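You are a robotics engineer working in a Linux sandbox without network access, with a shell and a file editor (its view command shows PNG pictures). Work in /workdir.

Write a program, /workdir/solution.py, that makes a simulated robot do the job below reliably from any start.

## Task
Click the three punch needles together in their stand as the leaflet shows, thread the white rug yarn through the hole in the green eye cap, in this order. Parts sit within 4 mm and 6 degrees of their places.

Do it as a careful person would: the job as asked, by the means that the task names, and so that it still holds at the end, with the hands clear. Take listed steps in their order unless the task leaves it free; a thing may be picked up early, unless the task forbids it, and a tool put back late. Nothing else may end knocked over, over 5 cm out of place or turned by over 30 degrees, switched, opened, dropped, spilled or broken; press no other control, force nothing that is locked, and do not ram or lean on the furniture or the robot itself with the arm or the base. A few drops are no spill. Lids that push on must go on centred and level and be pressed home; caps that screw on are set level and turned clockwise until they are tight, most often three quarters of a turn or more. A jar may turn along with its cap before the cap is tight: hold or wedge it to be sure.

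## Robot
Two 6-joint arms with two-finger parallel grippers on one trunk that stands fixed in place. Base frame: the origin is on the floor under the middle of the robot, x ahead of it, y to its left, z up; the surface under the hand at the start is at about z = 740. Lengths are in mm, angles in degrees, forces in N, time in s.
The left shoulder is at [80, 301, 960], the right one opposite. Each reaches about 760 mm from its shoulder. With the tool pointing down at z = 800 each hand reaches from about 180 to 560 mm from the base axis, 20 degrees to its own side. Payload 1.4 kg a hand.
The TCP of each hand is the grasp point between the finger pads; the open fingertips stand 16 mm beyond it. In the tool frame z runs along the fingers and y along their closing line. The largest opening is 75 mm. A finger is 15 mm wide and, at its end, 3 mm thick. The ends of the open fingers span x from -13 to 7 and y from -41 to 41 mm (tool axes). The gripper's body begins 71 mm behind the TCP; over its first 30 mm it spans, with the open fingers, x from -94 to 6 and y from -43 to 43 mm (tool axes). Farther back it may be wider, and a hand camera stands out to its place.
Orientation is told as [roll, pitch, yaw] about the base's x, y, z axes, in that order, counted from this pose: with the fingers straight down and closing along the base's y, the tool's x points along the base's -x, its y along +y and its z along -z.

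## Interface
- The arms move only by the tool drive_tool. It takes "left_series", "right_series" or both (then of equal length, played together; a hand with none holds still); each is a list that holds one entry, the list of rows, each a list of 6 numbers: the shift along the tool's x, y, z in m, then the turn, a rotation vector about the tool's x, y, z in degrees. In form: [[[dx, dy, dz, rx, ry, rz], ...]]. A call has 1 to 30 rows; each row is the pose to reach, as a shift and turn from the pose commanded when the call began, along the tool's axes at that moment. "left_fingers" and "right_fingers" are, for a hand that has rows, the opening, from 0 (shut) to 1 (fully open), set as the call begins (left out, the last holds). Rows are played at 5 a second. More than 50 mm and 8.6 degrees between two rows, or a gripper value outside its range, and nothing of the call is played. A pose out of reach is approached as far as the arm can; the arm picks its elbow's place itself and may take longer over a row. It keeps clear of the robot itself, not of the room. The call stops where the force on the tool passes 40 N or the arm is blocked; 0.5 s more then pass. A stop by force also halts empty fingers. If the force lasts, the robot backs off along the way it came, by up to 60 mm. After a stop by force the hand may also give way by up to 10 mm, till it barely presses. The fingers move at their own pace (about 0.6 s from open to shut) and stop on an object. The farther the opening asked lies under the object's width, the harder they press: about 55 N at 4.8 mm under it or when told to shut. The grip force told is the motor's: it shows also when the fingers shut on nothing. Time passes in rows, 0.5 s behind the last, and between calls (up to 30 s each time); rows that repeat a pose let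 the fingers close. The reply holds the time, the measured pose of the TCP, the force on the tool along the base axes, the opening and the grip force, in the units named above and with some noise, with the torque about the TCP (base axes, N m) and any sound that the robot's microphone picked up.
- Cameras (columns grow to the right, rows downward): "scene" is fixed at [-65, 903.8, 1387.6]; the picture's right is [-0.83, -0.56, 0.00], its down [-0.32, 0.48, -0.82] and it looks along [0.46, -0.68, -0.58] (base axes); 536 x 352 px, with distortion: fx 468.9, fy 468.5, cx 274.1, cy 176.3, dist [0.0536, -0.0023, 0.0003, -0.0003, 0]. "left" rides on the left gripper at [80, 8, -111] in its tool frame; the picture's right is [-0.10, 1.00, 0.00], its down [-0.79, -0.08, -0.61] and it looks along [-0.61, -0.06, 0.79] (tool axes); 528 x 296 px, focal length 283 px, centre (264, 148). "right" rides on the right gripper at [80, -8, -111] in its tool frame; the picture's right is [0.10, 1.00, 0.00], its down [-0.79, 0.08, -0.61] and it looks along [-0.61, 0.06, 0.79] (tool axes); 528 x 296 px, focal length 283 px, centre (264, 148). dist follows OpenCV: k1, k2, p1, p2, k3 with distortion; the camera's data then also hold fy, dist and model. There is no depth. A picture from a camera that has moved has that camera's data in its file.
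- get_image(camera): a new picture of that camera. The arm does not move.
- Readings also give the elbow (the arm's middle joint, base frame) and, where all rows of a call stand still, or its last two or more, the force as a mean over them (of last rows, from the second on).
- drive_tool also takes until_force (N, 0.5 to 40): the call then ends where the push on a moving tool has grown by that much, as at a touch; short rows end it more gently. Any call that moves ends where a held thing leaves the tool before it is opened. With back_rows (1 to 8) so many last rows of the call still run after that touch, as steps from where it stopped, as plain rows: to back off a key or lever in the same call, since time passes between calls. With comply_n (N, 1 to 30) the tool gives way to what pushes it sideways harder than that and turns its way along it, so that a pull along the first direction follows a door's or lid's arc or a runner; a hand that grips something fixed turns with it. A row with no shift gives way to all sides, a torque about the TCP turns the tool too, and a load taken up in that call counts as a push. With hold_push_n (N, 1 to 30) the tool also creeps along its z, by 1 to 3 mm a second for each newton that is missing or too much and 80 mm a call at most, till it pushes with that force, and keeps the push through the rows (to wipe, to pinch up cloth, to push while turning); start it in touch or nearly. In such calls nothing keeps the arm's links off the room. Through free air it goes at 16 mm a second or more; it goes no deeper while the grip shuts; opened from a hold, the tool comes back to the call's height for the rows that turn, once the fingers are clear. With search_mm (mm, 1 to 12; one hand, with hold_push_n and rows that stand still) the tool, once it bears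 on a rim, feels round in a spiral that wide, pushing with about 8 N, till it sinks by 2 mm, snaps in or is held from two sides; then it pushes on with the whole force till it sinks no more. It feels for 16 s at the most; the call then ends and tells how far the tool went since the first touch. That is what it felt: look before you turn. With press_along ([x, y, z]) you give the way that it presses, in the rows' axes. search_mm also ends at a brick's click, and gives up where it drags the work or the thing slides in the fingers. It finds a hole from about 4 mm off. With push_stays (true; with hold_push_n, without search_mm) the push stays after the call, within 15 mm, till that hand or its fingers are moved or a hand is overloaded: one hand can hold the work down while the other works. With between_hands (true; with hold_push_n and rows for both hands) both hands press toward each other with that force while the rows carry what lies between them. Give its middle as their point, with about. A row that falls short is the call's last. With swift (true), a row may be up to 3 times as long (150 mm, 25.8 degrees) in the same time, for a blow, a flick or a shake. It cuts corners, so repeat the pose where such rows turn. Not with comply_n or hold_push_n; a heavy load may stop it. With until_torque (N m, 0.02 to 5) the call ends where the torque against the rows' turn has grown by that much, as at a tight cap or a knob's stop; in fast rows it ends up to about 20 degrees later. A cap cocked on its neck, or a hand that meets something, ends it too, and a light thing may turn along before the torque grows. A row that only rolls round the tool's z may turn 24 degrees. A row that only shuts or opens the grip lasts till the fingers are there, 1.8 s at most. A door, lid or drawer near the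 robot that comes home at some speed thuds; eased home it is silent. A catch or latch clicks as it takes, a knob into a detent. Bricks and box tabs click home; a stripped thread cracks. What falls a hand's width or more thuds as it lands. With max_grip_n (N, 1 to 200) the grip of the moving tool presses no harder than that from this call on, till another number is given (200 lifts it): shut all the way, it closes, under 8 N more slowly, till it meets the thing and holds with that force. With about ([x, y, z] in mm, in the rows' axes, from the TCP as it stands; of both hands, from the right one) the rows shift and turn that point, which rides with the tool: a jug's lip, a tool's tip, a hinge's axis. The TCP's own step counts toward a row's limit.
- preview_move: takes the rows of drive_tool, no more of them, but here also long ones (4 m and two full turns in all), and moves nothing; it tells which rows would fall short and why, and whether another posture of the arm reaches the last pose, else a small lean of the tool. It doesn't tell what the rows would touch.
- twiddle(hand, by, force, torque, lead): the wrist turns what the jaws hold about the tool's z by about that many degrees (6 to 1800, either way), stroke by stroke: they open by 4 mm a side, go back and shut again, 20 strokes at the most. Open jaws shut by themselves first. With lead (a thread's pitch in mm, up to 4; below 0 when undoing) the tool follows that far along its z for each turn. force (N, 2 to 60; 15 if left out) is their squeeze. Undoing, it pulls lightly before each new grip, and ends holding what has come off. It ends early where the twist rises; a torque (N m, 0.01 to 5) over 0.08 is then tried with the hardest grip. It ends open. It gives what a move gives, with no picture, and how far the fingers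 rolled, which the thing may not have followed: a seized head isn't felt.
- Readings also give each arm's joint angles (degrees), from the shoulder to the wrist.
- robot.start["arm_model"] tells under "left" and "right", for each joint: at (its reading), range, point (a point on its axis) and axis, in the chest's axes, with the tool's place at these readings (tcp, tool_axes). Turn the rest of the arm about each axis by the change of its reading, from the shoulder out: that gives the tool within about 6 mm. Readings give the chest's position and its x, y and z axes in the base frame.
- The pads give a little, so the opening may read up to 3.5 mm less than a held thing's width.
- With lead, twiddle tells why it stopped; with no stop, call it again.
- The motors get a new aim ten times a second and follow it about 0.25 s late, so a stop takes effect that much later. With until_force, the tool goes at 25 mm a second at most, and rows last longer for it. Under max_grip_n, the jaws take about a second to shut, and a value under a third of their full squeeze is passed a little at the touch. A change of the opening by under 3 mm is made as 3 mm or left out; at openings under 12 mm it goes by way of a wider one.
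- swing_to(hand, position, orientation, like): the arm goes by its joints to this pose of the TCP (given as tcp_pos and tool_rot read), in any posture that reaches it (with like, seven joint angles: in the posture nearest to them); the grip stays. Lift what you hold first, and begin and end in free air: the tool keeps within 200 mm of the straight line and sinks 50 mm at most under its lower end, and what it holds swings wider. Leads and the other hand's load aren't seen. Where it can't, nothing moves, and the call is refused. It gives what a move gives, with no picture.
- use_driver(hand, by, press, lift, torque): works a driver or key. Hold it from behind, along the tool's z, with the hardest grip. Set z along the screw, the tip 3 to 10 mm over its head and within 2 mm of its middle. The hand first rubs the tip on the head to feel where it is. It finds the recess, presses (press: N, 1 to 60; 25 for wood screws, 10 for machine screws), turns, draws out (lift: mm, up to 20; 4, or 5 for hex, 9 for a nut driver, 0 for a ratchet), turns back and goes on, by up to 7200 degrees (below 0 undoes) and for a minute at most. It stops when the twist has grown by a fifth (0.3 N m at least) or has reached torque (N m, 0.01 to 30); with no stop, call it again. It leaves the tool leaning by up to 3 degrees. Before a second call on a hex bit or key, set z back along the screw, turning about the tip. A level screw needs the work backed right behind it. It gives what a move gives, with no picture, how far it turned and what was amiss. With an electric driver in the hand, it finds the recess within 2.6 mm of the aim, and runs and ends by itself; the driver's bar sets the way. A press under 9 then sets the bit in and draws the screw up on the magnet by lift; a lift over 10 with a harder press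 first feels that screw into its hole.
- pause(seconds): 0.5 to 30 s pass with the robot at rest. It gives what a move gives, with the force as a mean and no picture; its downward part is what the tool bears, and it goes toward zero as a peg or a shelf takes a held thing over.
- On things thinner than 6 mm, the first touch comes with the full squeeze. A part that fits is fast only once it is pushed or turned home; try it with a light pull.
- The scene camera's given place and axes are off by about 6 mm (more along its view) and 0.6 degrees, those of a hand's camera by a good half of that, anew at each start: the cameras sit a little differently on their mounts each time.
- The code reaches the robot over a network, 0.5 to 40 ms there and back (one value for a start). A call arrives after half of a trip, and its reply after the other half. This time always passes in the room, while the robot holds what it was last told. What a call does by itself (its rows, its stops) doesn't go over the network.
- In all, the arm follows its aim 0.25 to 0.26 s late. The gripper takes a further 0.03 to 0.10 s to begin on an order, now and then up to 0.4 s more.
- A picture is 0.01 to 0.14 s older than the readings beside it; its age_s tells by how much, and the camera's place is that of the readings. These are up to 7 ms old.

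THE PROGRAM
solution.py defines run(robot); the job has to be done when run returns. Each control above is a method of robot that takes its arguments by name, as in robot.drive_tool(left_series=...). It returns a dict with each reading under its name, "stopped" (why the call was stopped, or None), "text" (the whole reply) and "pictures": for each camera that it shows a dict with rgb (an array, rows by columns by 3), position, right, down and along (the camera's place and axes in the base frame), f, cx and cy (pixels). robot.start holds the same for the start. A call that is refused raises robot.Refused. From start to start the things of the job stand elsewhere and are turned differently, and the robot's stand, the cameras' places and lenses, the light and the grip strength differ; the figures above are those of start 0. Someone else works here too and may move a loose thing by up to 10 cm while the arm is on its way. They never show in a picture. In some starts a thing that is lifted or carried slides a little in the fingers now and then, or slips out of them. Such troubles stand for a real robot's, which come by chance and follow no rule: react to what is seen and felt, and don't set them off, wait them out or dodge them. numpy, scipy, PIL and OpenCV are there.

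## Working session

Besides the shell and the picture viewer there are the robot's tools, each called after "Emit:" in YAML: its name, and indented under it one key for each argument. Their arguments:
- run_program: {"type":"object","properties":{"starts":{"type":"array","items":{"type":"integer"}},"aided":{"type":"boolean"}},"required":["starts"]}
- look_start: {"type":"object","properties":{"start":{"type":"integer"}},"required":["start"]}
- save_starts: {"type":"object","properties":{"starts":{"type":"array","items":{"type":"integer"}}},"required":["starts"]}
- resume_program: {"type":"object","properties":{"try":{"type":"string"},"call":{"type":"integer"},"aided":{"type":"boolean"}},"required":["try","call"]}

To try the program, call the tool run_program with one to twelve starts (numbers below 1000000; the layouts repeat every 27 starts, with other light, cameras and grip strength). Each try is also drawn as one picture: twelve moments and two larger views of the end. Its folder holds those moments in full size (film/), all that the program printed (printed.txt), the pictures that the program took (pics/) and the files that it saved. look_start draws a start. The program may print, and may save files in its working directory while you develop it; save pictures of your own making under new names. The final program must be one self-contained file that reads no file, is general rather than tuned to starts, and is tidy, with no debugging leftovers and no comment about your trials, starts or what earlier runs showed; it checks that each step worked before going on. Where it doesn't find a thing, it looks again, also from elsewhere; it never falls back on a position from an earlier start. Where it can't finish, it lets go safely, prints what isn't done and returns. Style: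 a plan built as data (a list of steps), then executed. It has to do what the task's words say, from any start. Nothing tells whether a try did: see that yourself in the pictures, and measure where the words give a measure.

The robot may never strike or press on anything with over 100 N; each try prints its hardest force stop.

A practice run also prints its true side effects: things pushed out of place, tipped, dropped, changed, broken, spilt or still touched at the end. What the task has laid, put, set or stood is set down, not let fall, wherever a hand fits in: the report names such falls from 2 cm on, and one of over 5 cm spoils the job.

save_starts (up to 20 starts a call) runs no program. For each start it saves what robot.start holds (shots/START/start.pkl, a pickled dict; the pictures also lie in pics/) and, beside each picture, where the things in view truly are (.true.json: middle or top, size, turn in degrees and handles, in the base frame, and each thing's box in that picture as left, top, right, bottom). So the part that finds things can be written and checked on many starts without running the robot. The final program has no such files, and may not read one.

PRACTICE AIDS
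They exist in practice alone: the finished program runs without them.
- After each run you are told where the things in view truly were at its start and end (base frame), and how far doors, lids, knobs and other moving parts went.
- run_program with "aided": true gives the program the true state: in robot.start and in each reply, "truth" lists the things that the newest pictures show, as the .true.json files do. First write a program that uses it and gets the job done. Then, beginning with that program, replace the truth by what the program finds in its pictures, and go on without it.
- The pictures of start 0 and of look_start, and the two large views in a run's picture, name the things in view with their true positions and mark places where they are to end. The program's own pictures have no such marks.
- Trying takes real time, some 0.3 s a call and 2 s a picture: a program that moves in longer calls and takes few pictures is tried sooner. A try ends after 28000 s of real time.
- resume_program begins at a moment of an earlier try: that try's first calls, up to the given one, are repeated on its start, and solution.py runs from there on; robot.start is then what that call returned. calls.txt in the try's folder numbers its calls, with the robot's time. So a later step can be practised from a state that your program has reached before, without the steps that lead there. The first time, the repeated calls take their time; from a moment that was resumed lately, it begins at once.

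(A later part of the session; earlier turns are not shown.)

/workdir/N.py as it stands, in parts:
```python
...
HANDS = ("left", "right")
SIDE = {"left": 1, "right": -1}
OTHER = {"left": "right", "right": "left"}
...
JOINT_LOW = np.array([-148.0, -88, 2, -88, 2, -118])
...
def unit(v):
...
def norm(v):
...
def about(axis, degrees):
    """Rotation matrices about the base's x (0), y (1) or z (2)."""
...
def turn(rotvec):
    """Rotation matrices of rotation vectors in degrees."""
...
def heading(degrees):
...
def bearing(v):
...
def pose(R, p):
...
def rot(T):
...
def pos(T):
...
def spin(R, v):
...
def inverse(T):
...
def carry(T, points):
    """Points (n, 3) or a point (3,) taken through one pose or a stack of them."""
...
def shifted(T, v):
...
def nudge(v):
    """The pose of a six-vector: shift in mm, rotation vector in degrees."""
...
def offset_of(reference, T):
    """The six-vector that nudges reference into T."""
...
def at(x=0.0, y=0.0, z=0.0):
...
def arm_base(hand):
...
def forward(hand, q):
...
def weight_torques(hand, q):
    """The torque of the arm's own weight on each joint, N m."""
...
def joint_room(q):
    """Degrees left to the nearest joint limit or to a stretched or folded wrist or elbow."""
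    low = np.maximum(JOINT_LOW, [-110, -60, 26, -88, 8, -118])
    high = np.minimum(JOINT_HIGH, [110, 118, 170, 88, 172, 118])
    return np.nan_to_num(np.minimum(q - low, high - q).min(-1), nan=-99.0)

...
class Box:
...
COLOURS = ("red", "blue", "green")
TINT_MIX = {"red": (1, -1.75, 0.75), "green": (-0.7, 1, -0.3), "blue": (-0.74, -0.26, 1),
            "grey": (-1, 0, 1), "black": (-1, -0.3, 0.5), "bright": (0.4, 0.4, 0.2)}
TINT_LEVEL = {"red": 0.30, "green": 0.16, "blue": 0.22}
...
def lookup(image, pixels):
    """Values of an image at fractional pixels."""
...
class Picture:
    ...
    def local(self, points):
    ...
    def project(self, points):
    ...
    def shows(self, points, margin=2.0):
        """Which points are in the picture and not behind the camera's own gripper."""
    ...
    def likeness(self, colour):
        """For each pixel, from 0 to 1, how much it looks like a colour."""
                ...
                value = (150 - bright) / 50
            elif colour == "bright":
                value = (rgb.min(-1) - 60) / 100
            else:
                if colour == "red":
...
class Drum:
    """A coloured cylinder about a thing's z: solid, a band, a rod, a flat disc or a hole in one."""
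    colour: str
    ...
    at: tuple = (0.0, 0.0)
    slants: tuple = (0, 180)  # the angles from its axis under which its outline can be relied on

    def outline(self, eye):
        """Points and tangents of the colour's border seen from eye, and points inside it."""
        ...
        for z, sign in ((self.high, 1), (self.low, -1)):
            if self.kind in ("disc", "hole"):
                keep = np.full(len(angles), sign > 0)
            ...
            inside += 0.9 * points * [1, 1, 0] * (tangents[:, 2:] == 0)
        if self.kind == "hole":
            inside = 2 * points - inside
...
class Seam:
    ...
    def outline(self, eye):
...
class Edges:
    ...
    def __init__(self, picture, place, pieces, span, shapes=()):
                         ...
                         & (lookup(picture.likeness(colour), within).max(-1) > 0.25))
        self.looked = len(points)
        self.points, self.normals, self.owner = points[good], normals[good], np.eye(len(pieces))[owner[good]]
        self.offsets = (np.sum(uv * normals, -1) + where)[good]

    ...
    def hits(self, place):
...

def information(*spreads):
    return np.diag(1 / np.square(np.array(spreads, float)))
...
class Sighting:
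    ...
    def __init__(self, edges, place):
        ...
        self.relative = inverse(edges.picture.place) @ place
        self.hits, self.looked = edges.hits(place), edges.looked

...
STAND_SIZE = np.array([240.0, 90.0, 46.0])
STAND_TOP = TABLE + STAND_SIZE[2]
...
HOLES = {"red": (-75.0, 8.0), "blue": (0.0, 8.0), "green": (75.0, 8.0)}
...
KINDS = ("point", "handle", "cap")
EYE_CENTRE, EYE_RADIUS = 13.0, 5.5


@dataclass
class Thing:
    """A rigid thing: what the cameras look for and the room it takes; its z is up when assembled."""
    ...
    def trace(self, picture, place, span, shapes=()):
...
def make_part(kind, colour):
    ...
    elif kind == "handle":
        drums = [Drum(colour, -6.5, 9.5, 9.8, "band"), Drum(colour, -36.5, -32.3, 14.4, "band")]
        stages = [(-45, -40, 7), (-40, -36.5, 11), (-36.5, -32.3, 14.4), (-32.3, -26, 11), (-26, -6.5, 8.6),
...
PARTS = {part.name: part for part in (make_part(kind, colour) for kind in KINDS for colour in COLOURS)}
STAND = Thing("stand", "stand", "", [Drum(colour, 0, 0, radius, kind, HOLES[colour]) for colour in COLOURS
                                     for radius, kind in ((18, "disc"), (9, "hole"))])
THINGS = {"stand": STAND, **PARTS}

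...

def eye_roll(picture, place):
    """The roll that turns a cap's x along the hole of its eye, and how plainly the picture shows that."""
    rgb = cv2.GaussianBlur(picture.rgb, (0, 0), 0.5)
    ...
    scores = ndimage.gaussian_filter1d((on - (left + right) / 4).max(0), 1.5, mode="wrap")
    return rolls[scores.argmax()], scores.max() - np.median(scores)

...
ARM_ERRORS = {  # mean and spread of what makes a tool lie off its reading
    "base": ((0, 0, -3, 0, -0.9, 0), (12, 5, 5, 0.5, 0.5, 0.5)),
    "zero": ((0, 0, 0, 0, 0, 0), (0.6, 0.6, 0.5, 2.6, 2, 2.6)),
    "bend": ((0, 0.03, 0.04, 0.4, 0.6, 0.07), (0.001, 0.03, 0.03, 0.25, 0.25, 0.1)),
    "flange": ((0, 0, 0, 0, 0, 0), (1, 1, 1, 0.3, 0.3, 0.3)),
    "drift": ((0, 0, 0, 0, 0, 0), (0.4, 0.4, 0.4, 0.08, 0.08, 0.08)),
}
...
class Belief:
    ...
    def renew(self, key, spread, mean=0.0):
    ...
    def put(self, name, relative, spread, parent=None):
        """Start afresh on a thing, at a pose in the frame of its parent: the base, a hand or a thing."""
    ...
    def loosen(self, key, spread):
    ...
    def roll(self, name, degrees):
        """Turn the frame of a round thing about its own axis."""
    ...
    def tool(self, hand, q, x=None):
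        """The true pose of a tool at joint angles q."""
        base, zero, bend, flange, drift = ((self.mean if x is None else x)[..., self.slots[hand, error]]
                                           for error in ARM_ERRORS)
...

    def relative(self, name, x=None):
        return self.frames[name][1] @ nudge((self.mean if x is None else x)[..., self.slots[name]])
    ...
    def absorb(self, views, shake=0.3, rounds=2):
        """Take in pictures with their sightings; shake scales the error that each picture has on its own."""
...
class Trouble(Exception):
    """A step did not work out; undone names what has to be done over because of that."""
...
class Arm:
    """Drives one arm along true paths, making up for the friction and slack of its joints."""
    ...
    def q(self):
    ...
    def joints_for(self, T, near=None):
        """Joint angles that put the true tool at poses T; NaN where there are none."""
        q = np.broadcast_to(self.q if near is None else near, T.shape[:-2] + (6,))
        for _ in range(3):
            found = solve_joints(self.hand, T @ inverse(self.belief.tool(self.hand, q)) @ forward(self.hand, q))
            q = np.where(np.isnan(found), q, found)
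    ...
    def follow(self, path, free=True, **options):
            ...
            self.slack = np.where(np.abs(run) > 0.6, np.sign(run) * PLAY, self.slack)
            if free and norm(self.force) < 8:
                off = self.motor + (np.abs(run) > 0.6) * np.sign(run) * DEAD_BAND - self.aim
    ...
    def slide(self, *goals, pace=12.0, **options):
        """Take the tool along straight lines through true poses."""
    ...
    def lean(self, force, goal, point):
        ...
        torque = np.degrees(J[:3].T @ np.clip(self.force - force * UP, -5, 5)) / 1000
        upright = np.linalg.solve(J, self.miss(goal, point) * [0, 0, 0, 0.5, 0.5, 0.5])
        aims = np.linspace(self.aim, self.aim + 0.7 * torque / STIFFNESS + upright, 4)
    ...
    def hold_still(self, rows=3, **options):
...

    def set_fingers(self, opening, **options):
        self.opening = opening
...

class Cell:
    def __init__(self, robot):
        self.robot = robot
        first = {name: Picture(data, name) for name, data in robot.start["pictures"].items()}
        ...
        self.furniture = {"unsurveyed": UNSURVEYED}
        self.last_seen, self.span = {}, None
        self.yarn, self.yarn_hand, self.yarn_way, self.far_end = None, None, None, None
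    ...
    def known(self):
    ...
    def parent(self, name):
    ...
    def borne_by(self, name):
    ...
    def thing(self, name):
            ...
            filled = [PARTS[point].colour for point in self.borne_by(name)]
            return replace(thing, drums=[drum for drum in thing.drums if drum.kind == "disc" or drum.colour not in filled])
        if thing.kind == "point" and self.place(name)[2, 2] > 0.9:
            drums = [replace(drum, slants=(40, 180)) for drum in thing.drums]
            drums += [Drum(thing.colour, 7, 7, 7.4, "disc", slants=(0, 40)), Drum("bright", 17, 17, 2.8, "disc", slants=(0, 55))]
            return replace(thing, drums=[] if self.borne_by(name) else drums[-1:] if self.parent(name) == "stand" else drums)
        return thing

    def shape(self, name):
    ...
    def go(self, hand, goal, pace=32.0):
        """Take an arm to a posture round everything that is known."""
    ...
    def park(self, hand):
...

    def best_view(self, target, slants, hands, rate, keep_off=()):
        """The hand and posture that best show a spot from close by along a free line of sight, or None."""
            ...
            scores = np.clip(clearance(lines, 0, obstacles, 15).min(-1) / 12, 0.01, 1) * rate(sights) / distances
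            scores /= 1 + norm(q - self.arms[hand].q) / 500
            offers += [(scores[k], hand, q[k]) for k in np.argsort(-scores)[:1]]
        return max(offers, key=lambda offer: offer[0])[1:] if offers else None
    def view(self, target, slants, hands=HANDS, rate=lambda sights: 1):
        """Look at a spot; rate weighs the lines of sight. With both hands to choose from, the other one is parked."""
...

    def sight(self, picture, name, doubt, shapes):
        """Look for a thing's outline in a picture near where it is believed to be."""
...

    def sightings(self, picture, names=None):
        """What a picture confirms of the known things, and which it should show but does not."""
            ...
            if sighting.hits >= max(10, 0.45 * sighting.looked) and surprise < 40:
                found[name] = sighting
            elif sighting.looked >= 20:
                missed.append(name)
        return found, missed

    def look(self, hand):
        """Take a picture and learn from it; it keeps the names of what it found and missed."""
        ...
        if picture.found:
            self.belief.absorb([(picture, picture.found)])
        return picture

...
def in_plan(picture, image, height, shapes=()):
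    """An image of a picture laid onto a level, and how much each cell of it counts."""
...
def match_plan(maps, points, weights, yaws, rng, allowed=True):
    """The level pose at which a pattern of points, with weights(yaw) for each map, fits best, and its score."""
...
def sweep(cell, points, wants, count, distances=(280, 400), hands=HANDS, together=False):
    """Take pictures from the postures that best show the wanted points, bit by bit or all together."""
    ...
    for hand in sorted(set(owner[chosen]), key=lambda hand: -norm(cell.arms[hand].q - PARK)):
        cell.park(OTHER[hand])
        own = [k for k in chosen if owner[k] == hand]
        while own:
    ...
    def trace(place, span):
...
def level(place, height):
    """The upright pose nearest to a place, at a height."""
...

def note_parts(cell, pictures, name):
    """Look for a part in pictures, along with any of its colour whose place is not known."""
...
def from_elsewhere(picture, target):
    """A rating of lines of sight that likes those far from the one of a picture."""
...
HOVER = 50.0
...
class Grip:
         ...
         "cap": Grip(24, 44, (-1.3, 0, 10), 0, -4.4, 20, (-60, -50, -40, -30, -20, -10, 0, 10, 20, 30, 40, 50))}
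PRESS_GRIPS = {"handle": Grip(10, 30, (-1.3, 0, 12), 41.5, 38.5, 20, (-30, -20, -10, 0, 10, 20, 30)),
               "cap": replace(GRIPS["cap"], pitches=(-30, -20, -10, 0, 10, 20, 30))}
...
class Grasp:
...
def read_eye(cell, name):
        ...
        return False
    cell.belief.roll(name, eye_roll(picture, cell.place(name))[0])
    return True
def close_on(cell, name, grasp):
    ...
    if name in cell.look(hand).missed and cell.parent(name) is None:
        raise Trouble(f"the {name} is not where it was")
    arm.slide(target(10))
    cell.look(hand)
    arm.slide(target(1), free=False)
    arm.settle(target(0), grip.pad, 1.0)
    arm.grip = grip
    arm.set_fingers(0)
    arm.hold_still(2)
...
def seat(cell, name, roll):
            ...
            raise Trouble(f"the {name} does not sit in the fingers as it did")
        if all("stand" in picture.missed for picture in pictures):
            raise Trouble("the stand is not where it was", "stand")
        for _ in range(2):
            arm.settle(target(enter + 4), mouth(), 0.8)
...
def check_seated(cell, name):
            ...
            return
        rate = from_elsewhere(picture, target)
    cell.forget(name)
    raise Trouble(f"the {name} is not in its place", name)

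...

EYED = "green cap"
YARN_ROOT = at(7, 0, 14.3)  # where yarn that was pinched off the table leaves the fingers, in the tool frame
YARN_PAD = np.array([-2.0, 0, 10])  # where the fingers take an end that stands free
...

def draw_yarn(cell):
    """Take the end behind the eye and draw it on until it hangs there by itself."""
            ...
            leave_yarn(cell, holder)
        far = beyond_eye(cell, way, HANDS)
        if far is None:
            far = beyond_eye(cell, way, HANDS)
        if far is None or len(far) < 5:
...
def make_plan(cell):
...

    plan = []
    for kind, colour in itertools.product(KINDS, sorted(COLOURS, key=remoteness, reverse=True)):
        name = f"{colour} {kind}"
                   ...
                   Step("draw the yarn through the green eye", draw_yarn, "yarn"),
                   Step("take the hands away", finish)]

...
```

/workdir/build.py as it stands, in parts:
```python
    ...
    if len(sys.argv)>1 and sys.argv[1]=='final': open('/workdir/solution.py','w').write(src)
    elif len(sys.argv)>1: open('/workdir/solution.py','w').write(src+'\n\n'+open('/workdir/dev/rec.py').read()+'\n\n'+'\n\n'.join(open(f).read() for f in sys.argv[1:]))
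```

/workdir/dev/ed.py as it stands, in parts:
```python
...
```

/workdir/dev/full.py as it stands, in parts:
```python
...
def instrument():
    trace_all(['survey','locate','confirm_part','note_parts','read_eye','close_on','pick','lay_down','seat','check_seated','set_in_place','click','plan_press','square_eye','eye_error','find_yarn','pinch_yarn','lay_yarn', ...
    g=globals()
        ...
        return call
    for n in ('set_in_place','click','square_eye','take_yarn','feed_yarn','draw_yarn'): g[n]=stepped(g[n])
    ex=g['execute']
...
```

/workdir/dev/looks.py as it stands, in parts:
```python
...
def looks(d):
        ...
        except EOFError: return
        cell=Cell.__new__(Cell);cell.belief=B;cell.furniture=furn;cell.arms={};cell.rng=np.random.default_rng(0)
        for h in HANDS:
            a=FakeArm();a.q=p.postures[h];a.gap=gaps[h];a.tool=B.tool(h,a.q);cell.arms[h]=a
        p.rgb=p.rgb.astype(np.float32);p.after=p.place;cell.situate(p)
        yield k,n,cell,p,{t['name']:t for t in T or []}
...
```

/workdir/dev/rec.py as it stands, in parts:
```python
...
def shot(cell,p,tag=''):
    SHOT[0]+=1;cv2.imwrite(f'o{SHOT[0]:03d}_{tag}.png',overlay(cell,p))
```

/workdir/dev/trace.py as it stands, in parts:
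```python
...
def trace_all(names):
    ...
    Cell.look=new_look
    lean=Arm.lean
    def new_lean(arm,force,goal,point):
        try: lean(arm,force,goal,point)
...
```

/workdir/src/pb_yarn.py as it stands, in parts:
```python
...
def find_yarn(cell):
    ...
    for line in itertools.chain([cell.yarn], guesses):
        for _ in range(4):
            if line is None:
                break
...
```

View /workdir/v/m.png

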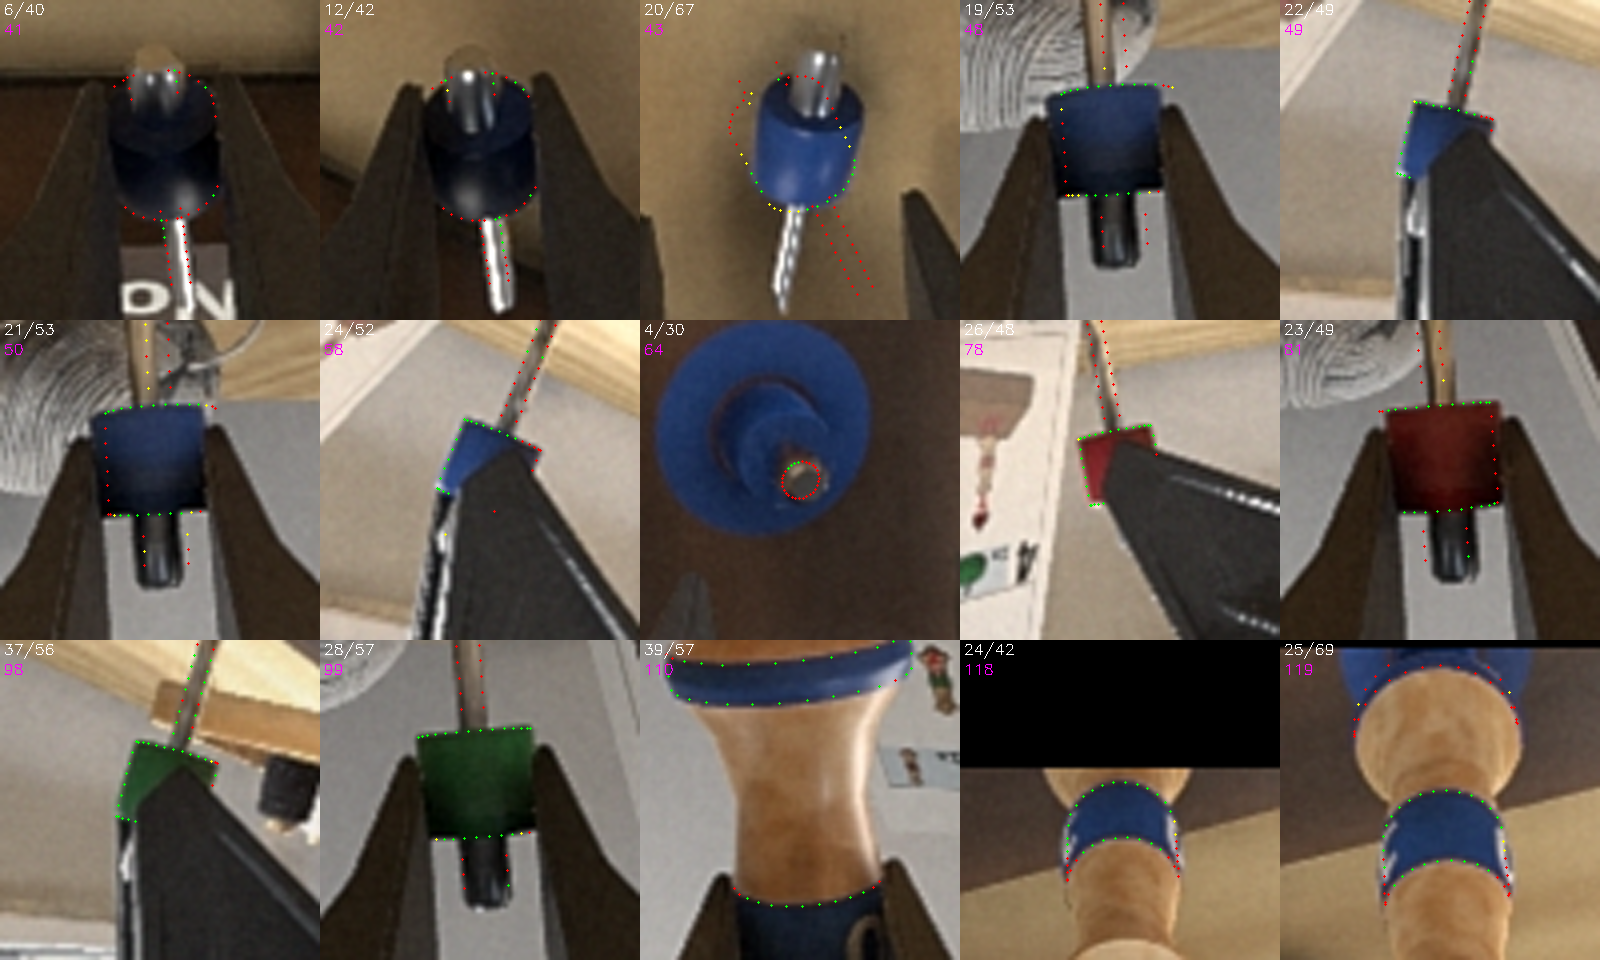

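```bash
cd /workdir && export OMP_NUM_THREADS=1 OPENBLAS_NUM_THREADS=1 && cp -r src src_c6 && cat > /tmp/e.py <<'E'
import sys;sys.path.insert(0,'dev')
from ed import *
# stretch
sub('p5','''    "drift": (''','''    "stretch": ((-2, 0, 0, 0, 0, 0), (4, 0.01, 1.3, 0.01, 0.25, 0.01)),
    "drift": (''')
between('p5','        base, zero, bend, flange, drift = ','    def relative','''        base, zero, bend, flange, stretch, drift = ((self.mean if x is None else x)[..., self.slots[hand, error]]
                                                    for error in ARM_ERRORS)
        foot, plane = at(*arm_base(hand)), about(2, -SIDE[hand] * q[..., 0])
        bent = forward(hand, q + zero + bend * weight_torques(hand, q))
        tool = foot @ nudge(base) @ inverse(foot) @ bent @ nudge(flange + drift)
        stretch = stretch * np.exp((35 - np.maximum(q[..., 2:3], 28)) / 15)
        return pose(turn(spin(plane, stretch[..., 3:])) @ rot(tool), pos(tool) + spin(plane, stretch[..., :3]))

''')
sub('p1','''    low = np.maximum(JOINT_LOW, [-110, -60, 26, -88, 8, -118])''','''    low = np.maximum(JOINT_LOW, [-110, -60, 27, -88, 8, -118])''')
sub('p1','np.minimum(q - low, high - q)','np.minimum((q - low) * [1, 1, 0.5, 1, 1, 1], high - q)')
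sub('p6','for _ in range(3):\n            found','for _ in range(4):\n            found')
sub('p6','[0, 0, 0, 0.5, 0.5, 0.5]','[0.3, 0.3, 0, 0.5, 0.5, 0.5]')
sub('p6','''    def set_fingers(''','''    def come_to_rest(self):
        """A stretched arm goes on swaying after a move."""
        for _ in range(4 if self.q[2] < 48 else 0):
            before = self.motor
            self.hold_still(2)
            if np.abs(self.motor - before).max() < 0.4:
                break

    def set_fingers(''')
sub('p6','''            if free and norm(self.force) < 8:''','''            if begin + 29 >= len(path):
                self.come_to_rest()
            if free and norm(self.force) < 8:''')
# drums
sub('p3','''solid, a band, a rod, a flat disc or a hole in one."""''','''solid, a band, a rod or a flat disc."""''')
sub('p3','''can be relied on
''','''can be relied on
    bare: bool = False  # the colour lies round it and not on it
''')
sub('p3','if self.kind in ("disc", "hole"):','if self.kind == "disc":')
sub('p3','if self.kind == "hole":','if self.bare:')
sub('p3','''        self.looked = len(points)
''','''        self.looked = len(points)
        self.plain = int(np.sum(good | np.array([piece.colour in COLOURS for piece in pieces])[owner]))
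''')
sub('p3','edges.hits(place), edges.looked','edges.hits(place), edges.plain')
sub('p3','''def information(''','''def rough_fit(picture, place, drums, reach):
    """A place shifted across the view, by so many pixels at most, to where its drums best cover their colours."""
    shifts = np.array(list(itertools.product(np.linspace(-reach, reach, 1 + 2 * int(reach / 1.5)), repeat=2)))
    fit = -norm(shifts) / 50
    for drum in drums:
        points, _, inside = (carry(place, part) for part in drum.outline(carry(inverse(place), pos(picture.place))))
        seen = picture.shows(points)
        if drum.colour in COLOURS and seen.any():
            uv = picture.project(points[seen])
            out = 1.5 * unit(uv - picture.project(inside[seen]))
            fit += np.subtract(*(lookup(picture.likeness(drum.colour), uv + step + shifts[:, None]) for step in (-out, out))).sum(1)
    return shifted(place, rot(picture.place)[:, :2] @ (shifts[fit.argmax()] / picture.f) * picture.local(pos(place))[2])


def information(''')
sub('p4','14.4, "band")]','14.4, "band", slants=(36, 180))]')
between('p4','STAND = Thing(','THINGS =','''STAND = Thing("stand", "stand", "", [Drum(colour, 0, 0, radius, "disc", HOLES[colour], bare=bare) for colour in COLOURS
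                                     for radius, bare in ((18, False), (9, True))])
''')
sub('p7','if drum.kind == "disc" or drum.colour not in filled','if not drum.bare or drum.colour not in filled')
between('p7','            drums = [replace(drum, slants=(40','        return thing\n','''            stub = [Drum(thing.colour, 7, 17, 3, slants=(0, 36), bare=True)]
            drums = [replace(drum, slants=(40, 180)) for drum in thing.drums] + [Drum(thing.colour, 7, 7, 7.4, "disc", slants=(0, 40))]
            return replace(thing, drums=[] if self.borne_by(name) else stub if self.parent(name) == "stand" else drums)
''')
sub('p3',', "bright": (0.4, 0.4, 0.2)}','}')
sub('p3','''            elif colour == "bright":
                value = (rgb.min(-1) - 60) / 100
''','')
between('p7','    def sight(','        floor = ','''    def sight(self, picture, name, doubt, shapes, tipped=0):
        """Look for a thing's outline in a picture near where it is believed to be."""
        thing, guess = self.thing(name), self.belief.place(name, picture.postures) @ nudge([0, 0, 0, 0, tipped, 0])
        blur = 2.5 * math.sqrt(np.trace(doubt[:3, :3]) / 2) * picture.f[0] / norm(picture.local(pos(guess)))
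        if blur > 6:
            guess = rough_fit(picture, guess, thing.drums, min(1.2 * blur, 24))
        width = np.clip(2 + blur, 3, 6)
''')
sub('p7','''                found[name] = sighting
            elif''','''                found[name] = sighting
            elif self.parent(name) in HANDS and (slid := self.sight_slid(picture, name, doubt, shapes + fixed)):
                found[name] = slid
            elif''')
sub('p7','''    def sightings(''','''    def sight_slid(self, picture, name, doubt, shapes):
        """A clear sighting of a held part that has slid or tipped in the fingers, or None."""
        doubt = doubt + np.diag(np.square(SLIDING))
        best = max((self.sight(picture, name, doubt, shapes, tipped) for tipped in (0, -14, 14)), key=lambda seen: seen.hits)
        if best.hits < max(20, 0.62 * best.looked):
            return None
        self.belief.loosen(name, SLIDING)
        return best

    def sightings(''')
sub('p7','''

class Cell:''','''
SLIDING = (3.5, 0.1, 3.5, 0.3, 9, 0)  # mm and degrees by which a part may shift in the fingers


class Cell:''')
sub('p7','''            self.belief.absorb([(picture, picture.found)])
''','''            self.belief.absorb([(picture, picture.found)], rounds=3)
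        if any(self.parent(name) not in (None, *HANDS) or name == "stand" for name in picture.found):
            self.stand_misses = 0
        elif "stand" in picture.missed:
            self.stand_misses += 1
''')
sub('p7','self.last_seen, self.span = {}, None','self.last_seen, self.span, self.stand_misses = {}, None, 0')
sub('p7','''            scores /= 1 + norm(q - self.arms[hand].q) / 500
''','''            scores *= np.minimum(joint_room(q) / 14, 1) / (1 + norm(q - self.arms[hand].q) / 500)
''')
sub('p7','''    def best_view(''','''    def check_stand(self, misses=2):
        if self.stand_misses >= misses:
            raise Trouble("the stand is not where it was", "stand")

    def best_view(''')
sub('p8_s','''def note_parts(''','''def find_stand(cell):
    """Find the stand anew by its rings, with what stands in it, if the latest pictures have missed it."""
    if not cell.stand_misses:
        return
    last = cell.place("stand")
    cell.furniture["unsurveyed"] = [Box(last, STAND_SIZE + [200, 200, 230])]
    try:
        points = carry(last, cell.rng.uniform(-1, 1, (150, 3)) * [190, 130, 0])
        pictures = sweep(cell, points, np.ones(len(points)), 5, (300, 480))
    finally:
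        del cell.furniture["unsurveyed"]
    plans = [in_plan(picture, np.dstack([picture.likeness(colour) for colour in COLOURS]), STAND_TOP) for picture in pictures]
    maps = sum(image * weight[..., None] for image, weight in plans) / (0.02 + sum(weight for _, weight in plans))[..., None]
    ring = heading(np.arange(0, 360, 15))[:, :2]
    points = np.vstack([HOLES[colour] + radius * ring for colour in COLOURS for radius in (14, 23)])
    weights = np.repeat(np.kron(np.eye(3), [[1], [-0.6]]), len(ring), 0)
    place, _ = match_plan(maps, points, lambda yaw: weights, bearing(rot(last)[:, 0]) + np.arange(-45, 46, 3), cell.rng)
    cell.belief.put("stand", level(place, STAND_TOP), (3, 3, 0.2, 0.1, 0.1, 2))
    views = [(picture, cell.sightings(picture)[0]) for picture in pictures]
    if sum("stand" in found for _, found in views) < 2:
        cell.belief.put("stand", last, (3, 3, 0.2, 0.1, 0.1, 2))
        raise Trouble("the stand is not to be found")
    cell.belief.absorb(views, 1.0, 4)
    cell.stand_misses = 0


def note_parts(''')
sub('p9','Grip(10, 30, (-1.3, 0, 12), 41.5, 38.5, 20,','Grip(23, 44, (-1.3, 0, 9), 35, 15, 20,')
sub('pa','''        raise Trouble(f"the {name} is not where it was")
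    arm.slide(target(10))
    cell.look(hand)
''','''        raise Trouble(f"the {name} is not where it was")
    if cell.parent(name) and cell.stand_misses:
        check_seated(cell, name)
        return close_on(cell, name, grasp)
    arm.slide(target(10))
    cell.look(hand)
''')
sub('pa','''        if all("stand" in picture.missed for picture in pictures):
            raise Trouble("the stand is not where it was", "stand")
''','''        cell.check_stand()
''')
sub('pa','''        rate = from_elsewhere(picture, target)
    cell.forget''','''        rate = from_elsewhere(picture, target)
    cell.check_stand()
    cell.forget''')
sub('pa','''    for _ in range(3):
        picture = cell.view(target, (0, 35)''','''    for _ in range(4):
        picture = cell.view(target, (0, 30)''')
sub('pa','''    cell.belief.roll(name, eye_roll(picture, cell.place(name))[0])''','''    threaded = name == EYED and cell.far_end is not None
    cell.belief.roll(name, eye_roll(picture, cell.place(name), 36 if threaded else 90))''')
sub('p4','''def eye_roll(picture, place):
    """The roll that turns a cap's x along the hole of its eye, and how plainly the picture shows that."""''','''def eye_roll(picture, place, limit):
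    """The roll, within a limit, that turns a cap's x along the hole of its eye."""''')
sub('p4','''    return rolls[scores.argmax()], scores.max() - np.median(scores)''','''    return rolls[np.where(np.abs(rolls) <= limit, scores, -1).argmax()]''')
sub('pc','EYED = "green cap"\n','')
sub('p4','EYE_CENTRE, EYE_RADIUS = 13.0, 5.5\n','EYE_CENTRE, EYE_RADIUS = 13.0, 5.5\nEYED = "green cap"\n')
sub('pc','''def draw_yarn(cell):''','''def hanging_end(cell):
    """The end of the yarn behind the eye, once no hand holds it."""
    for _ in range(3):
        far = beyond_eye(cell, cell.yarn_way, HANDS)
        if far is not None and len(far) >= 5:
            return far
    cell.far_end = None
    raise Trouble("the yarn has come out of the eye", "yarn")


def draw_yarn(cell):''')
between('pc','''        far = beyond_eye(cell, way, HANDS)
        if far is None:
            far =''',None,'''        far = cell.far_end = hanging_end(cell)
        if length_of(far) > ENOUGH_THROUGH:
            return
    raise Trouble("the yarn cannot be drawn far enough through the eye")


def check_eye(cell):
    """Turn the threaded eye back if the yarn has turned it, and see that the yarn still hangs in it."""
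    square_eye(cell, EYED)
    cell.far_end = hanging_end(cell)
''')
sub('pd','''    plan = []
''','''    plan = [Step("find the stand", find_stand, "stand")]
''')
sub('pd','''                   Step("take the hands''','''                   Step("check the threaded eye", check_eye, "yarn"),
                   Step("take the hands''')
sub('dev/full.py',"'recover','put_aside'","'recover','put_aside','find_stand','check_eye'")
sub('dev/full.py',"'feed_yarn','draw_yarn'): g[n]","'feed_yarn','draw_yarn','check_eye'): g[n]")
sub('dev/rec.py',"cv2.imwrite(f'o{SHOT[0]:03d}_{tag}.png'","cv2.imwrite(f'o{SHOT[0]:03d}_{tag}.jpg'")
sub('dev/trace.py',"    lean=Arm.lean\n","""    slid=Cell.sight_slid
    def new_slid(cell,p,n,*a):
        r=slid(cell,p,n,*a)
        if r: log('  '*DEPTH[0]+'SLID',n,r.hits,r.looked,offset_of(inverse(p.place)@cell.place(n),r.relative).round(1))
        return r
    Cell.sight_slid=new_slid
    lean=Arm.lean
""")
E
python3 /tmp/e.py && python3 build.py && cat src/pb_yarn.py && grep -n '"bright"' src/*; cat dev/t_find.py | head -30
```

```text
# ---------------------------------------------------------------- finding the yarn

YARN_LEVEL = TABLE + 1.5


def strands(picture, width):
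    """From 0 to 1, where a picture shows a white line on something darker, about so many pixels wide."""
    blue = cv2.GaussianBlur(picture.rgb[..., 2], (0, 0), 0.25 * width)
    size = 2 * round(width) + 3
    ground = cv2.morphologyEx(blue, cv2.MORPH_OPEN, cv2.getStructuringElement(cv2.MORPH_ELLIPSE, (size, size)))
    return np.clip(2.5 * (blue - ground) / (ground + 25) - 0.15, 0, 1) * paleness(picture) ** 0.5


def follow_strand(value, start, direction, step, most=1000.0):
    """Points along a line on the table, as far as value(points) shows it."""
    path, turns = [start], np.arange(-44.0, 45, 4)
    while len(path) * step < most:
        ways = heading(direction + turns)
        values = value(path[-1] + ways[:, None] * step * np.array([0.7, 1.2, 1.8, 2.5])[:, None])
        k = np.argmax(values.mean(-1) * (1 - (turns / 90) ** 2))
        if values[k].max() < 0.22:
            break
        path.append(path[-1] + step * ways[k])
        direction += turns[k]
    path = np.array(path)
    return path[:1 + max([0, *np.flatnonzero(value(path) > 0.22)])]


def strand_through(value, seed, step):
    """The whole line that passes through a point."""
    directions = np.arange(0.0, 180, 10)
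    probes = seed + heading(directions)[:, None] * step * np.linspace(-3, 3, 9)[:, None]
    direction = directions[value(probes).mean(-1).argmax()]
    return np.vstack([follow_strand(value, seed, direction + 180, step)[:0:-1], follow_strand(value, seed, direction, step)])


def spot_yarn(pictures, shapes):
    """The yarn on the table as a line of points that begins at its free end, or None."""
    total = weights = 0
    for picture in pictures:
        line, weight = in_plan(picture, strands(picture, 2.5), YARN_LEVEL, shapes)
        total, weights = total + weight**2 * line, weights + weight**2
    wood = pale_plan(pictures, TABLE) < -0.2
    plan = (total / (weights + 0.002) * (ndimage.uniform_filter(1.0 * wood, 9) > 0.3)).astype(np.float32)
    plan = np.pad(plan[1:-1, 1:-1], 1)

    def value(points):
        return lookup(plan, (points[..., :2] - PLAN_CORNER) / PLAN_STEP)

    fresh, ends = cv2.GaussianBlur(plan, (0, 0), 1.0), []
    while fresh.max() > 0.2:
        seed = plan_points(YARN_LEVEL).reshape(-1, 3)[fresh.argmax()]
        line = strand_through(value, seed, 4.0)
        for cell in np.round((line[:, :2] - PLAN_CORNER) / PLAN_STEP).astype(int):
            cv2.circle(fresh, tuple(map(int, cell)), 3, 0, -1)
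        for way in (line, line[::-1]) if len(line) > 20 else ():
            ahead = way[0] + heading(bearing(way[0] - way[3]) + np.arange(-60, 61, 15)) * np.array([[[10]], [[20]], [[30]]])
            clear = lookup(wood.astype(np.float32), (ahead[..., :2] - PLAN_CORNER) / PLAN_STEP).mean()
            ends.append((clear**2 * value(way).sum(), way))
    return max(ends, key=lambda end: end[0])[1] if ends else None


def point_along(line, distance):
    lengths = np.concatenate([[0], np.cumsum(norm(np.diff(line, axis=0)))])
    return np.stack([np.interp(distance, lengths, column) for column in line.T], -1)


def length_of(line):
    return norm(np.diff(line, axis=0)).sum()


def retrace(picture, line):
    """A line on the table as a close picture of its beginning shows it, or None."""
    image = strands(picture, 3 * picture.f[0] / norm(picture.local(line[0])))

    def value(points):
        return lookup(image, picture.project(points)) * picture.shows(points)

    near, far = point_along(line, [15, 40])
    shifts = np.array(list(itertools.product(range(-12, 13), range(-12, 13), [0])))
    fits = value(point_along(line, np.arange(15, 41, 2.5)) + shifts[:, None]).mean(-1) / (1 + norm(shifts) / 40)
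    seed = point_along(line, 27) + shifts[fits.argmax()]
    found = strand_through(value, seed, 1.5)
    if length_of(found) < 35:
        return None
    k = norm(found - seed).argmin()
    found = found if np.gradient(found, axis=0)[k] @ (far - near) > 0 else found[::-1]
    return np.vstack([found, line[norm(line - found[-1]).argmin() + 2:]]) if norm(line - found[-1]).min() < 8 else found


def find_yarn(cell):
    """Trace the yarn from close above until its end stays where it was seen before."""
    near = None if cell.yarn is None else cell.yarn[0]
    guesses = (spot_yarn(pictures, [cell.shape("stand")]) for pictures in searches(cell, near))
    for line in itertools.chain([cell.yarn], guesses):
        for _ in range(4):
            if line is None:
                break
            end, picture = line[0], cell.view(point_along(line, 15), (0, 25))
            line = retrace(picture, line)
            if line is not None and norm(line[0] - end) < 15 and picture.shows(line[0], 15):
                cell.yarn = line
                return
    raise Trouble("the end of the yarn is not to be found")


def yarn_likeness(pictures, points):
    """From 0 to 1, how well the pictures agree on yarn at points in space; before a pale ground they cannot tell."""
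    value = 1
    for picture in pictures:
        width = 3 * picture.f[0] / norm(picture.local(points.reshape(-1, 3).mean(0)))
        blind = cv2.blur(paleness(picture) * picture.likeness("bright"), (5 * round(width) + 1,) * 2)
        image = np.maximum(cv2.GaussianBlur(strands(picture, width), (0, 0), 0.25 * width), np.clip(blind - 0.4, 0, 0.25))
        value = value * np.where(picture.shows(points), lookup(image, picture.project(points)), 0.25) ** (1 / len(pictures))
    return value


def grid(lengths, reach):
    across = np.arange(-reach, reach + 0.1, 0.5)
    return np.stack(np.meshgrid(lengths, across, across, indexing="ij"), -1)


def trace_end(pictures, root, reach=14.0):
    """The yarn in space, a point for each millimetre along the x of root, from near its origin to the tip."""
    local = grid(np.arange(55.0), reach)
    value = yarn_likeness(pictures, carry(root, local))
    bends = -0.03 * np.sum(np.square(np.mgrid[-3:4, -3:4]), 0)
    totals = [-0.15 * np.sum(local[0] ** 2, -1)]
    for layer in value[1:]:
        totals.append(ndimage.grey_dilation(totals[-1], structure=bends, mode="constant", cval=-99) + layer - 0.35)
    cells = [np.unravel_index(np.argmax(totals), value.shape)]
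    while cells[0][0] > 0:
        x, y, z = cells[0]
        dy, dz = np.unravel_index(np.argmax(np.pad(totals[x - 1], 3, constant_values=-99)[y:y + 7, z:z + 7] + bends), (7, 7))
        cells.insert(0, (x - 1, y + dy - 3, z + dz - 3))
    line = local[tuple(np.transpose(cells))]
    line[:, 1:] = ndimage.gaussian_filter1d(line[:, 1:], 1.0, axis=0, mode="nearest")
    return carry(root, line)


def watch(cell, target, way, hands):
    """Two pictures of a spot, square to a direction and to each other, with nothing pale behind it."""
    pale = cell.furniture.get("leaflet", []) + cell.furniture.get("skein", [])

    def plain(sights):
        behind = target + sights[:, None] * np.arange(0.0, 330, 10)[:, None]
        return np.clip(clearance(behind, 0, pale, 25).min(-1) / 25, 0.1, 1) * (1 - (sights @ way) ** 2) ** 2

    first = cell.view(target, (0, 62), hands, plain)
    normal = unit(np.cross(target - pos(first.place), way))
    return [first, cell.view(target, (0, 62), (first.camera,), lambda sights: plain(sights) * np.minimum(np.abs(sights @ normal), 0.85) ** 2)]
src/pb_yarn.py:112:        blind = cv2.blur(paleness(picture) * picture.likeness("bright"), (5 * round(width) + 1,) * 2)
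from load import *
import plot
def one(d):
    s=int(d.split('start')[1])%27;cell,pics=load_survey(d);t=time.time();views=calibrate(cell,pics);T=TR.truth(s);out=[f'{d} {time.time()-t:.0f}s']
    for p,f in views: p.found=f
    for n in THINGS:
        if n not in cell.known(): out.append(n+' MISSING');continue
        P=cell.place(n);e=centre_of(n,P)-T[tname(n)]['centre']
        out.append(f"{n[0]+n[-3:]}{np.round(e,1).tolist()} t{angle_between(P[:3,2],UP)-T[tname(n)]['tilt']:.0f} v{sum(n in f for _,f in views)}")
    plot.grid([draw(cell,p,scale=1) for p in pics],3,f'/workdir/v/f{s}.png')
    pickle.dump((cell.belief,[p.place for p in pics]),open(f'/workdir/runs/{d}/belief.pkl','wb'))
    return ' | '.join(out)
if __name__=='__main__':
    from multiprocessing import Pool
    for o in Pool(2).imap(one,[a.split('/')[-1] for a in sys.argv[1:]]): print(o)
```

```bash
cd /workdir && export OMP_NUM_THREADS=1 OPENBLAS_NUM_THREADS=1 && cat > /tmp/e.py <<'E'
import sys;sys.path.insert(0,'dev')
from ed import *
sub('pb','picture.likeness("bright")','np.clip((picture.rgb.min(-1) - 60) / 100, 0, 1)')
between('pa','''    cell.park(OTHER[hand])
    arm.set_fingers(grip.opening)''','    arm.slide(target(10))','''    for checked in (False, True):
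        cell.park(OTHER[hand])
        arm.set_fingers(grip.opening)
        cell.go(hand, arm.joints_for(target(HOVER)))
        if name in cell.look(hand).missed and cell.parent(name) is None:
            raise Trouble(f"the {name} is not where it was")
        if checked or not (cell.parent(name) and cell.stand_misses):
            break
        check_seated(cell, name)
''')
sub('dev/looks.py',"        cell=Cell.__new__(Cell);","""        for h in HANDS:
            if (h,'stretch') not in B.slots: B.renew((h,'stretch'),*ARM_ERRORS['stretch'][::-1])
        cell=Cell.__new__(Cell);""")
E
python3 /tmp/e.py && python3 build.py && cd dev && cat > t_e.py <<'E'
from ck import *
for d in sys.argv[1:]:
  for k,n,cell,p,T in looks(d):
    if n not in cell.known(): continue
    f,m=cell.sightings(p)
    if n in m or 'stand' in m: print(k,n,cell.parent(n),'found',list(f),'missed',m)
    elif cell.parent(n)=='stand' and n in f: print('   ',k,n,f[n].hits,f[n].looked)
E
python3 t_e.py 031_start18 031_start0
```

```text
41 blue point left found ['stand', 'red handle', 'blue handle'] missed ['blue point']
    64 blue point 31 38
    65 blue point 35 38
    84 red point 34 38
    85 red point 36 38
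    104 green point 26 38
119 blue handle blue point found ['stand', 'green handle'] missed ['blue handle']
121 blue handle blue point found ['stand', 'green handle'] missed ['blue handle']
123 blue handle blue point found ['stand', 'green handle'] missed ['blue handle']
125 blue handle blue point found ['stand', 'green handle'] missed ['red point', 'blue handle', 'red cap']
127 blue handle blue point found ['stand', 'green handle'] missed ['blue handle', 'red cap']
131 red handle None found ['green cap'] missed ['stand', 'red handle']
132 red handle left found ['stand', 'blue handle', 'green cap'] missed ['red handle']
149 red handle red point found ['stand', 'green handle'] missed ['red handle', 'blue handle']
167 green handle None found [] missed ['stand', 'green point', 'green handle']
31 blue point left found ['blue point', 'blue cap'] missed ['stand', 'green handle']
    32 blue point 38 38
    48 red point 38 38
    58 green point 28 30
73 blue handle blue point found ['stand', 'red handle', 'red cap'] missed ['blue handle']
88 red handle red point found ['stand'] missed ['red handle', 'blue handle']
92 green handle None found ['blue handle', 'green handle', 'blue cap'] missed ['stand']
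93 green handle left found ['stand', 'red handle', 'blue handle', 'blue cap'] missed ['green handle']
104 blue cap None found ['stand', 'blue handle', 'green handle'] missed ['blue cap']
108 blue cap None found ['stand', 'blue handle'] missed ['blue cap']
114 blue cap left found ['red handle', 'blue handle'] missed ['blue cap']
127 red cap None found [] missed ['red cap']
136 red cap red handle found ['red handle', 'blue cap'] missed ['red cap']
137 red cap red handle found ['red handle'] missed ['red cap']
153 green cap None found [] missed ['green cap']
163 green cap green handle found ['stand'] missed ['green handle', 'green cap']
179 green cap green handle found ['green cap'] missed ['stand', 'blue handle', 'green handle']
```

```bash
cd /workdir/dev && export OMP_NUM_THREADS=1 OPENBLAS_NUM_THREADS=1 && python3 - <<'E'
from ck import *
ims=[]
for d,ks in (('031_start18',(131,132,149,167)),('031_start0',(73,93,104,108,114,127,136,137,153,163,31))):
  for k,n,cell,p,T in looks(d):
    if k in ks: 
        im=edge_crop(cell,p,n if k!=31 else 'stand',53,3);cv2.putText(im,str(k),(3,34),0,.5,(255,0,255),1);ims.append(im)
plot.grid(ims,5,'/workdir/v/m.png')
E
grep -n "look 10[3-9]\|look 12[6-8]\|look 15[2-4]" ../runs/031_start0/log.txt | cut -c1-170
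```

```text
232:    look 103 l found 2 missed ['blue handle', 'green handle'] green handle: - moved 0.0 err [-0.1  0.4 -0. ] tilt 0/0 yaw 122 z 846
245:      look 104 l found 3 missed ['blue cap'] blue cap: - moved 0.0 err [-0.1 -0.4 -0.7] tilt 0/0 yaw -4 z 753
246:      look 105 l found 4 missed [] blue cap: 31/40 moved 0.1 err [-0.  -0.4 -0.7] tilt 0/0 yaw -4 z 753
249:    look 106 l found 2 missed [] blue cap: 30/30 moved 0.8 err [ 0.   0.  -0.4] tilt 0/0 yaw -4 z 753
254:      look 107 l found 3 missed [] blue cap: 18/40 moved 0.1 err [-0.1 -0.1 -0.5] tilt 0/0 yaw -4 z 753
255:      look 108 l found 2 missed ['blue cap'] blue cap: - moved 0.0 err [-0.1 -0.1 -0.5] tilt 0/0 yaw -4 z 753
257:    look 109 l found 3 missed [] blue cap: 24/25 moved 1.3 err [ 0.8  0.6 -1.3] tilt 1/0 yaw -4 z 803
308:      look 126 l found 1 missed [] red cap: 25/40 moved 0.1 err [ 1.5 -1.  -0.5] tilt 0/0 yaw -177 z 753
309:      look 127 l found 0 missed ['red cap'] red cap: - moved 0.0 err [ 1.5 -1.  -0.5] tilt 0/0 yaw -177 z 753
311:    look 128 l found 1 missed [] red cap: 24/24 moved 1.2 err [ 1.7 -2.1 -1.3] tilt 2/1 yaw -176 z 806
378:      look 152 l found 1 missed [] green cap: 26/40 moved 0.4 err [-0.7 -0.9 -0.5] tilt 0/0 yaw 20 z 753
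379:      look 153 l found 0 missed ['green cap'] green cap: - moved 0.0 err [-0.7 -0.9 -0.5] tilt 0/0 yaw 20 z 753
381:    look 154 l found 1 missed [] green cap: 16/23 moved 1.8 err [-0.6 -1.8 -1.7] tilt 6/1 yaw 20 z 803
```

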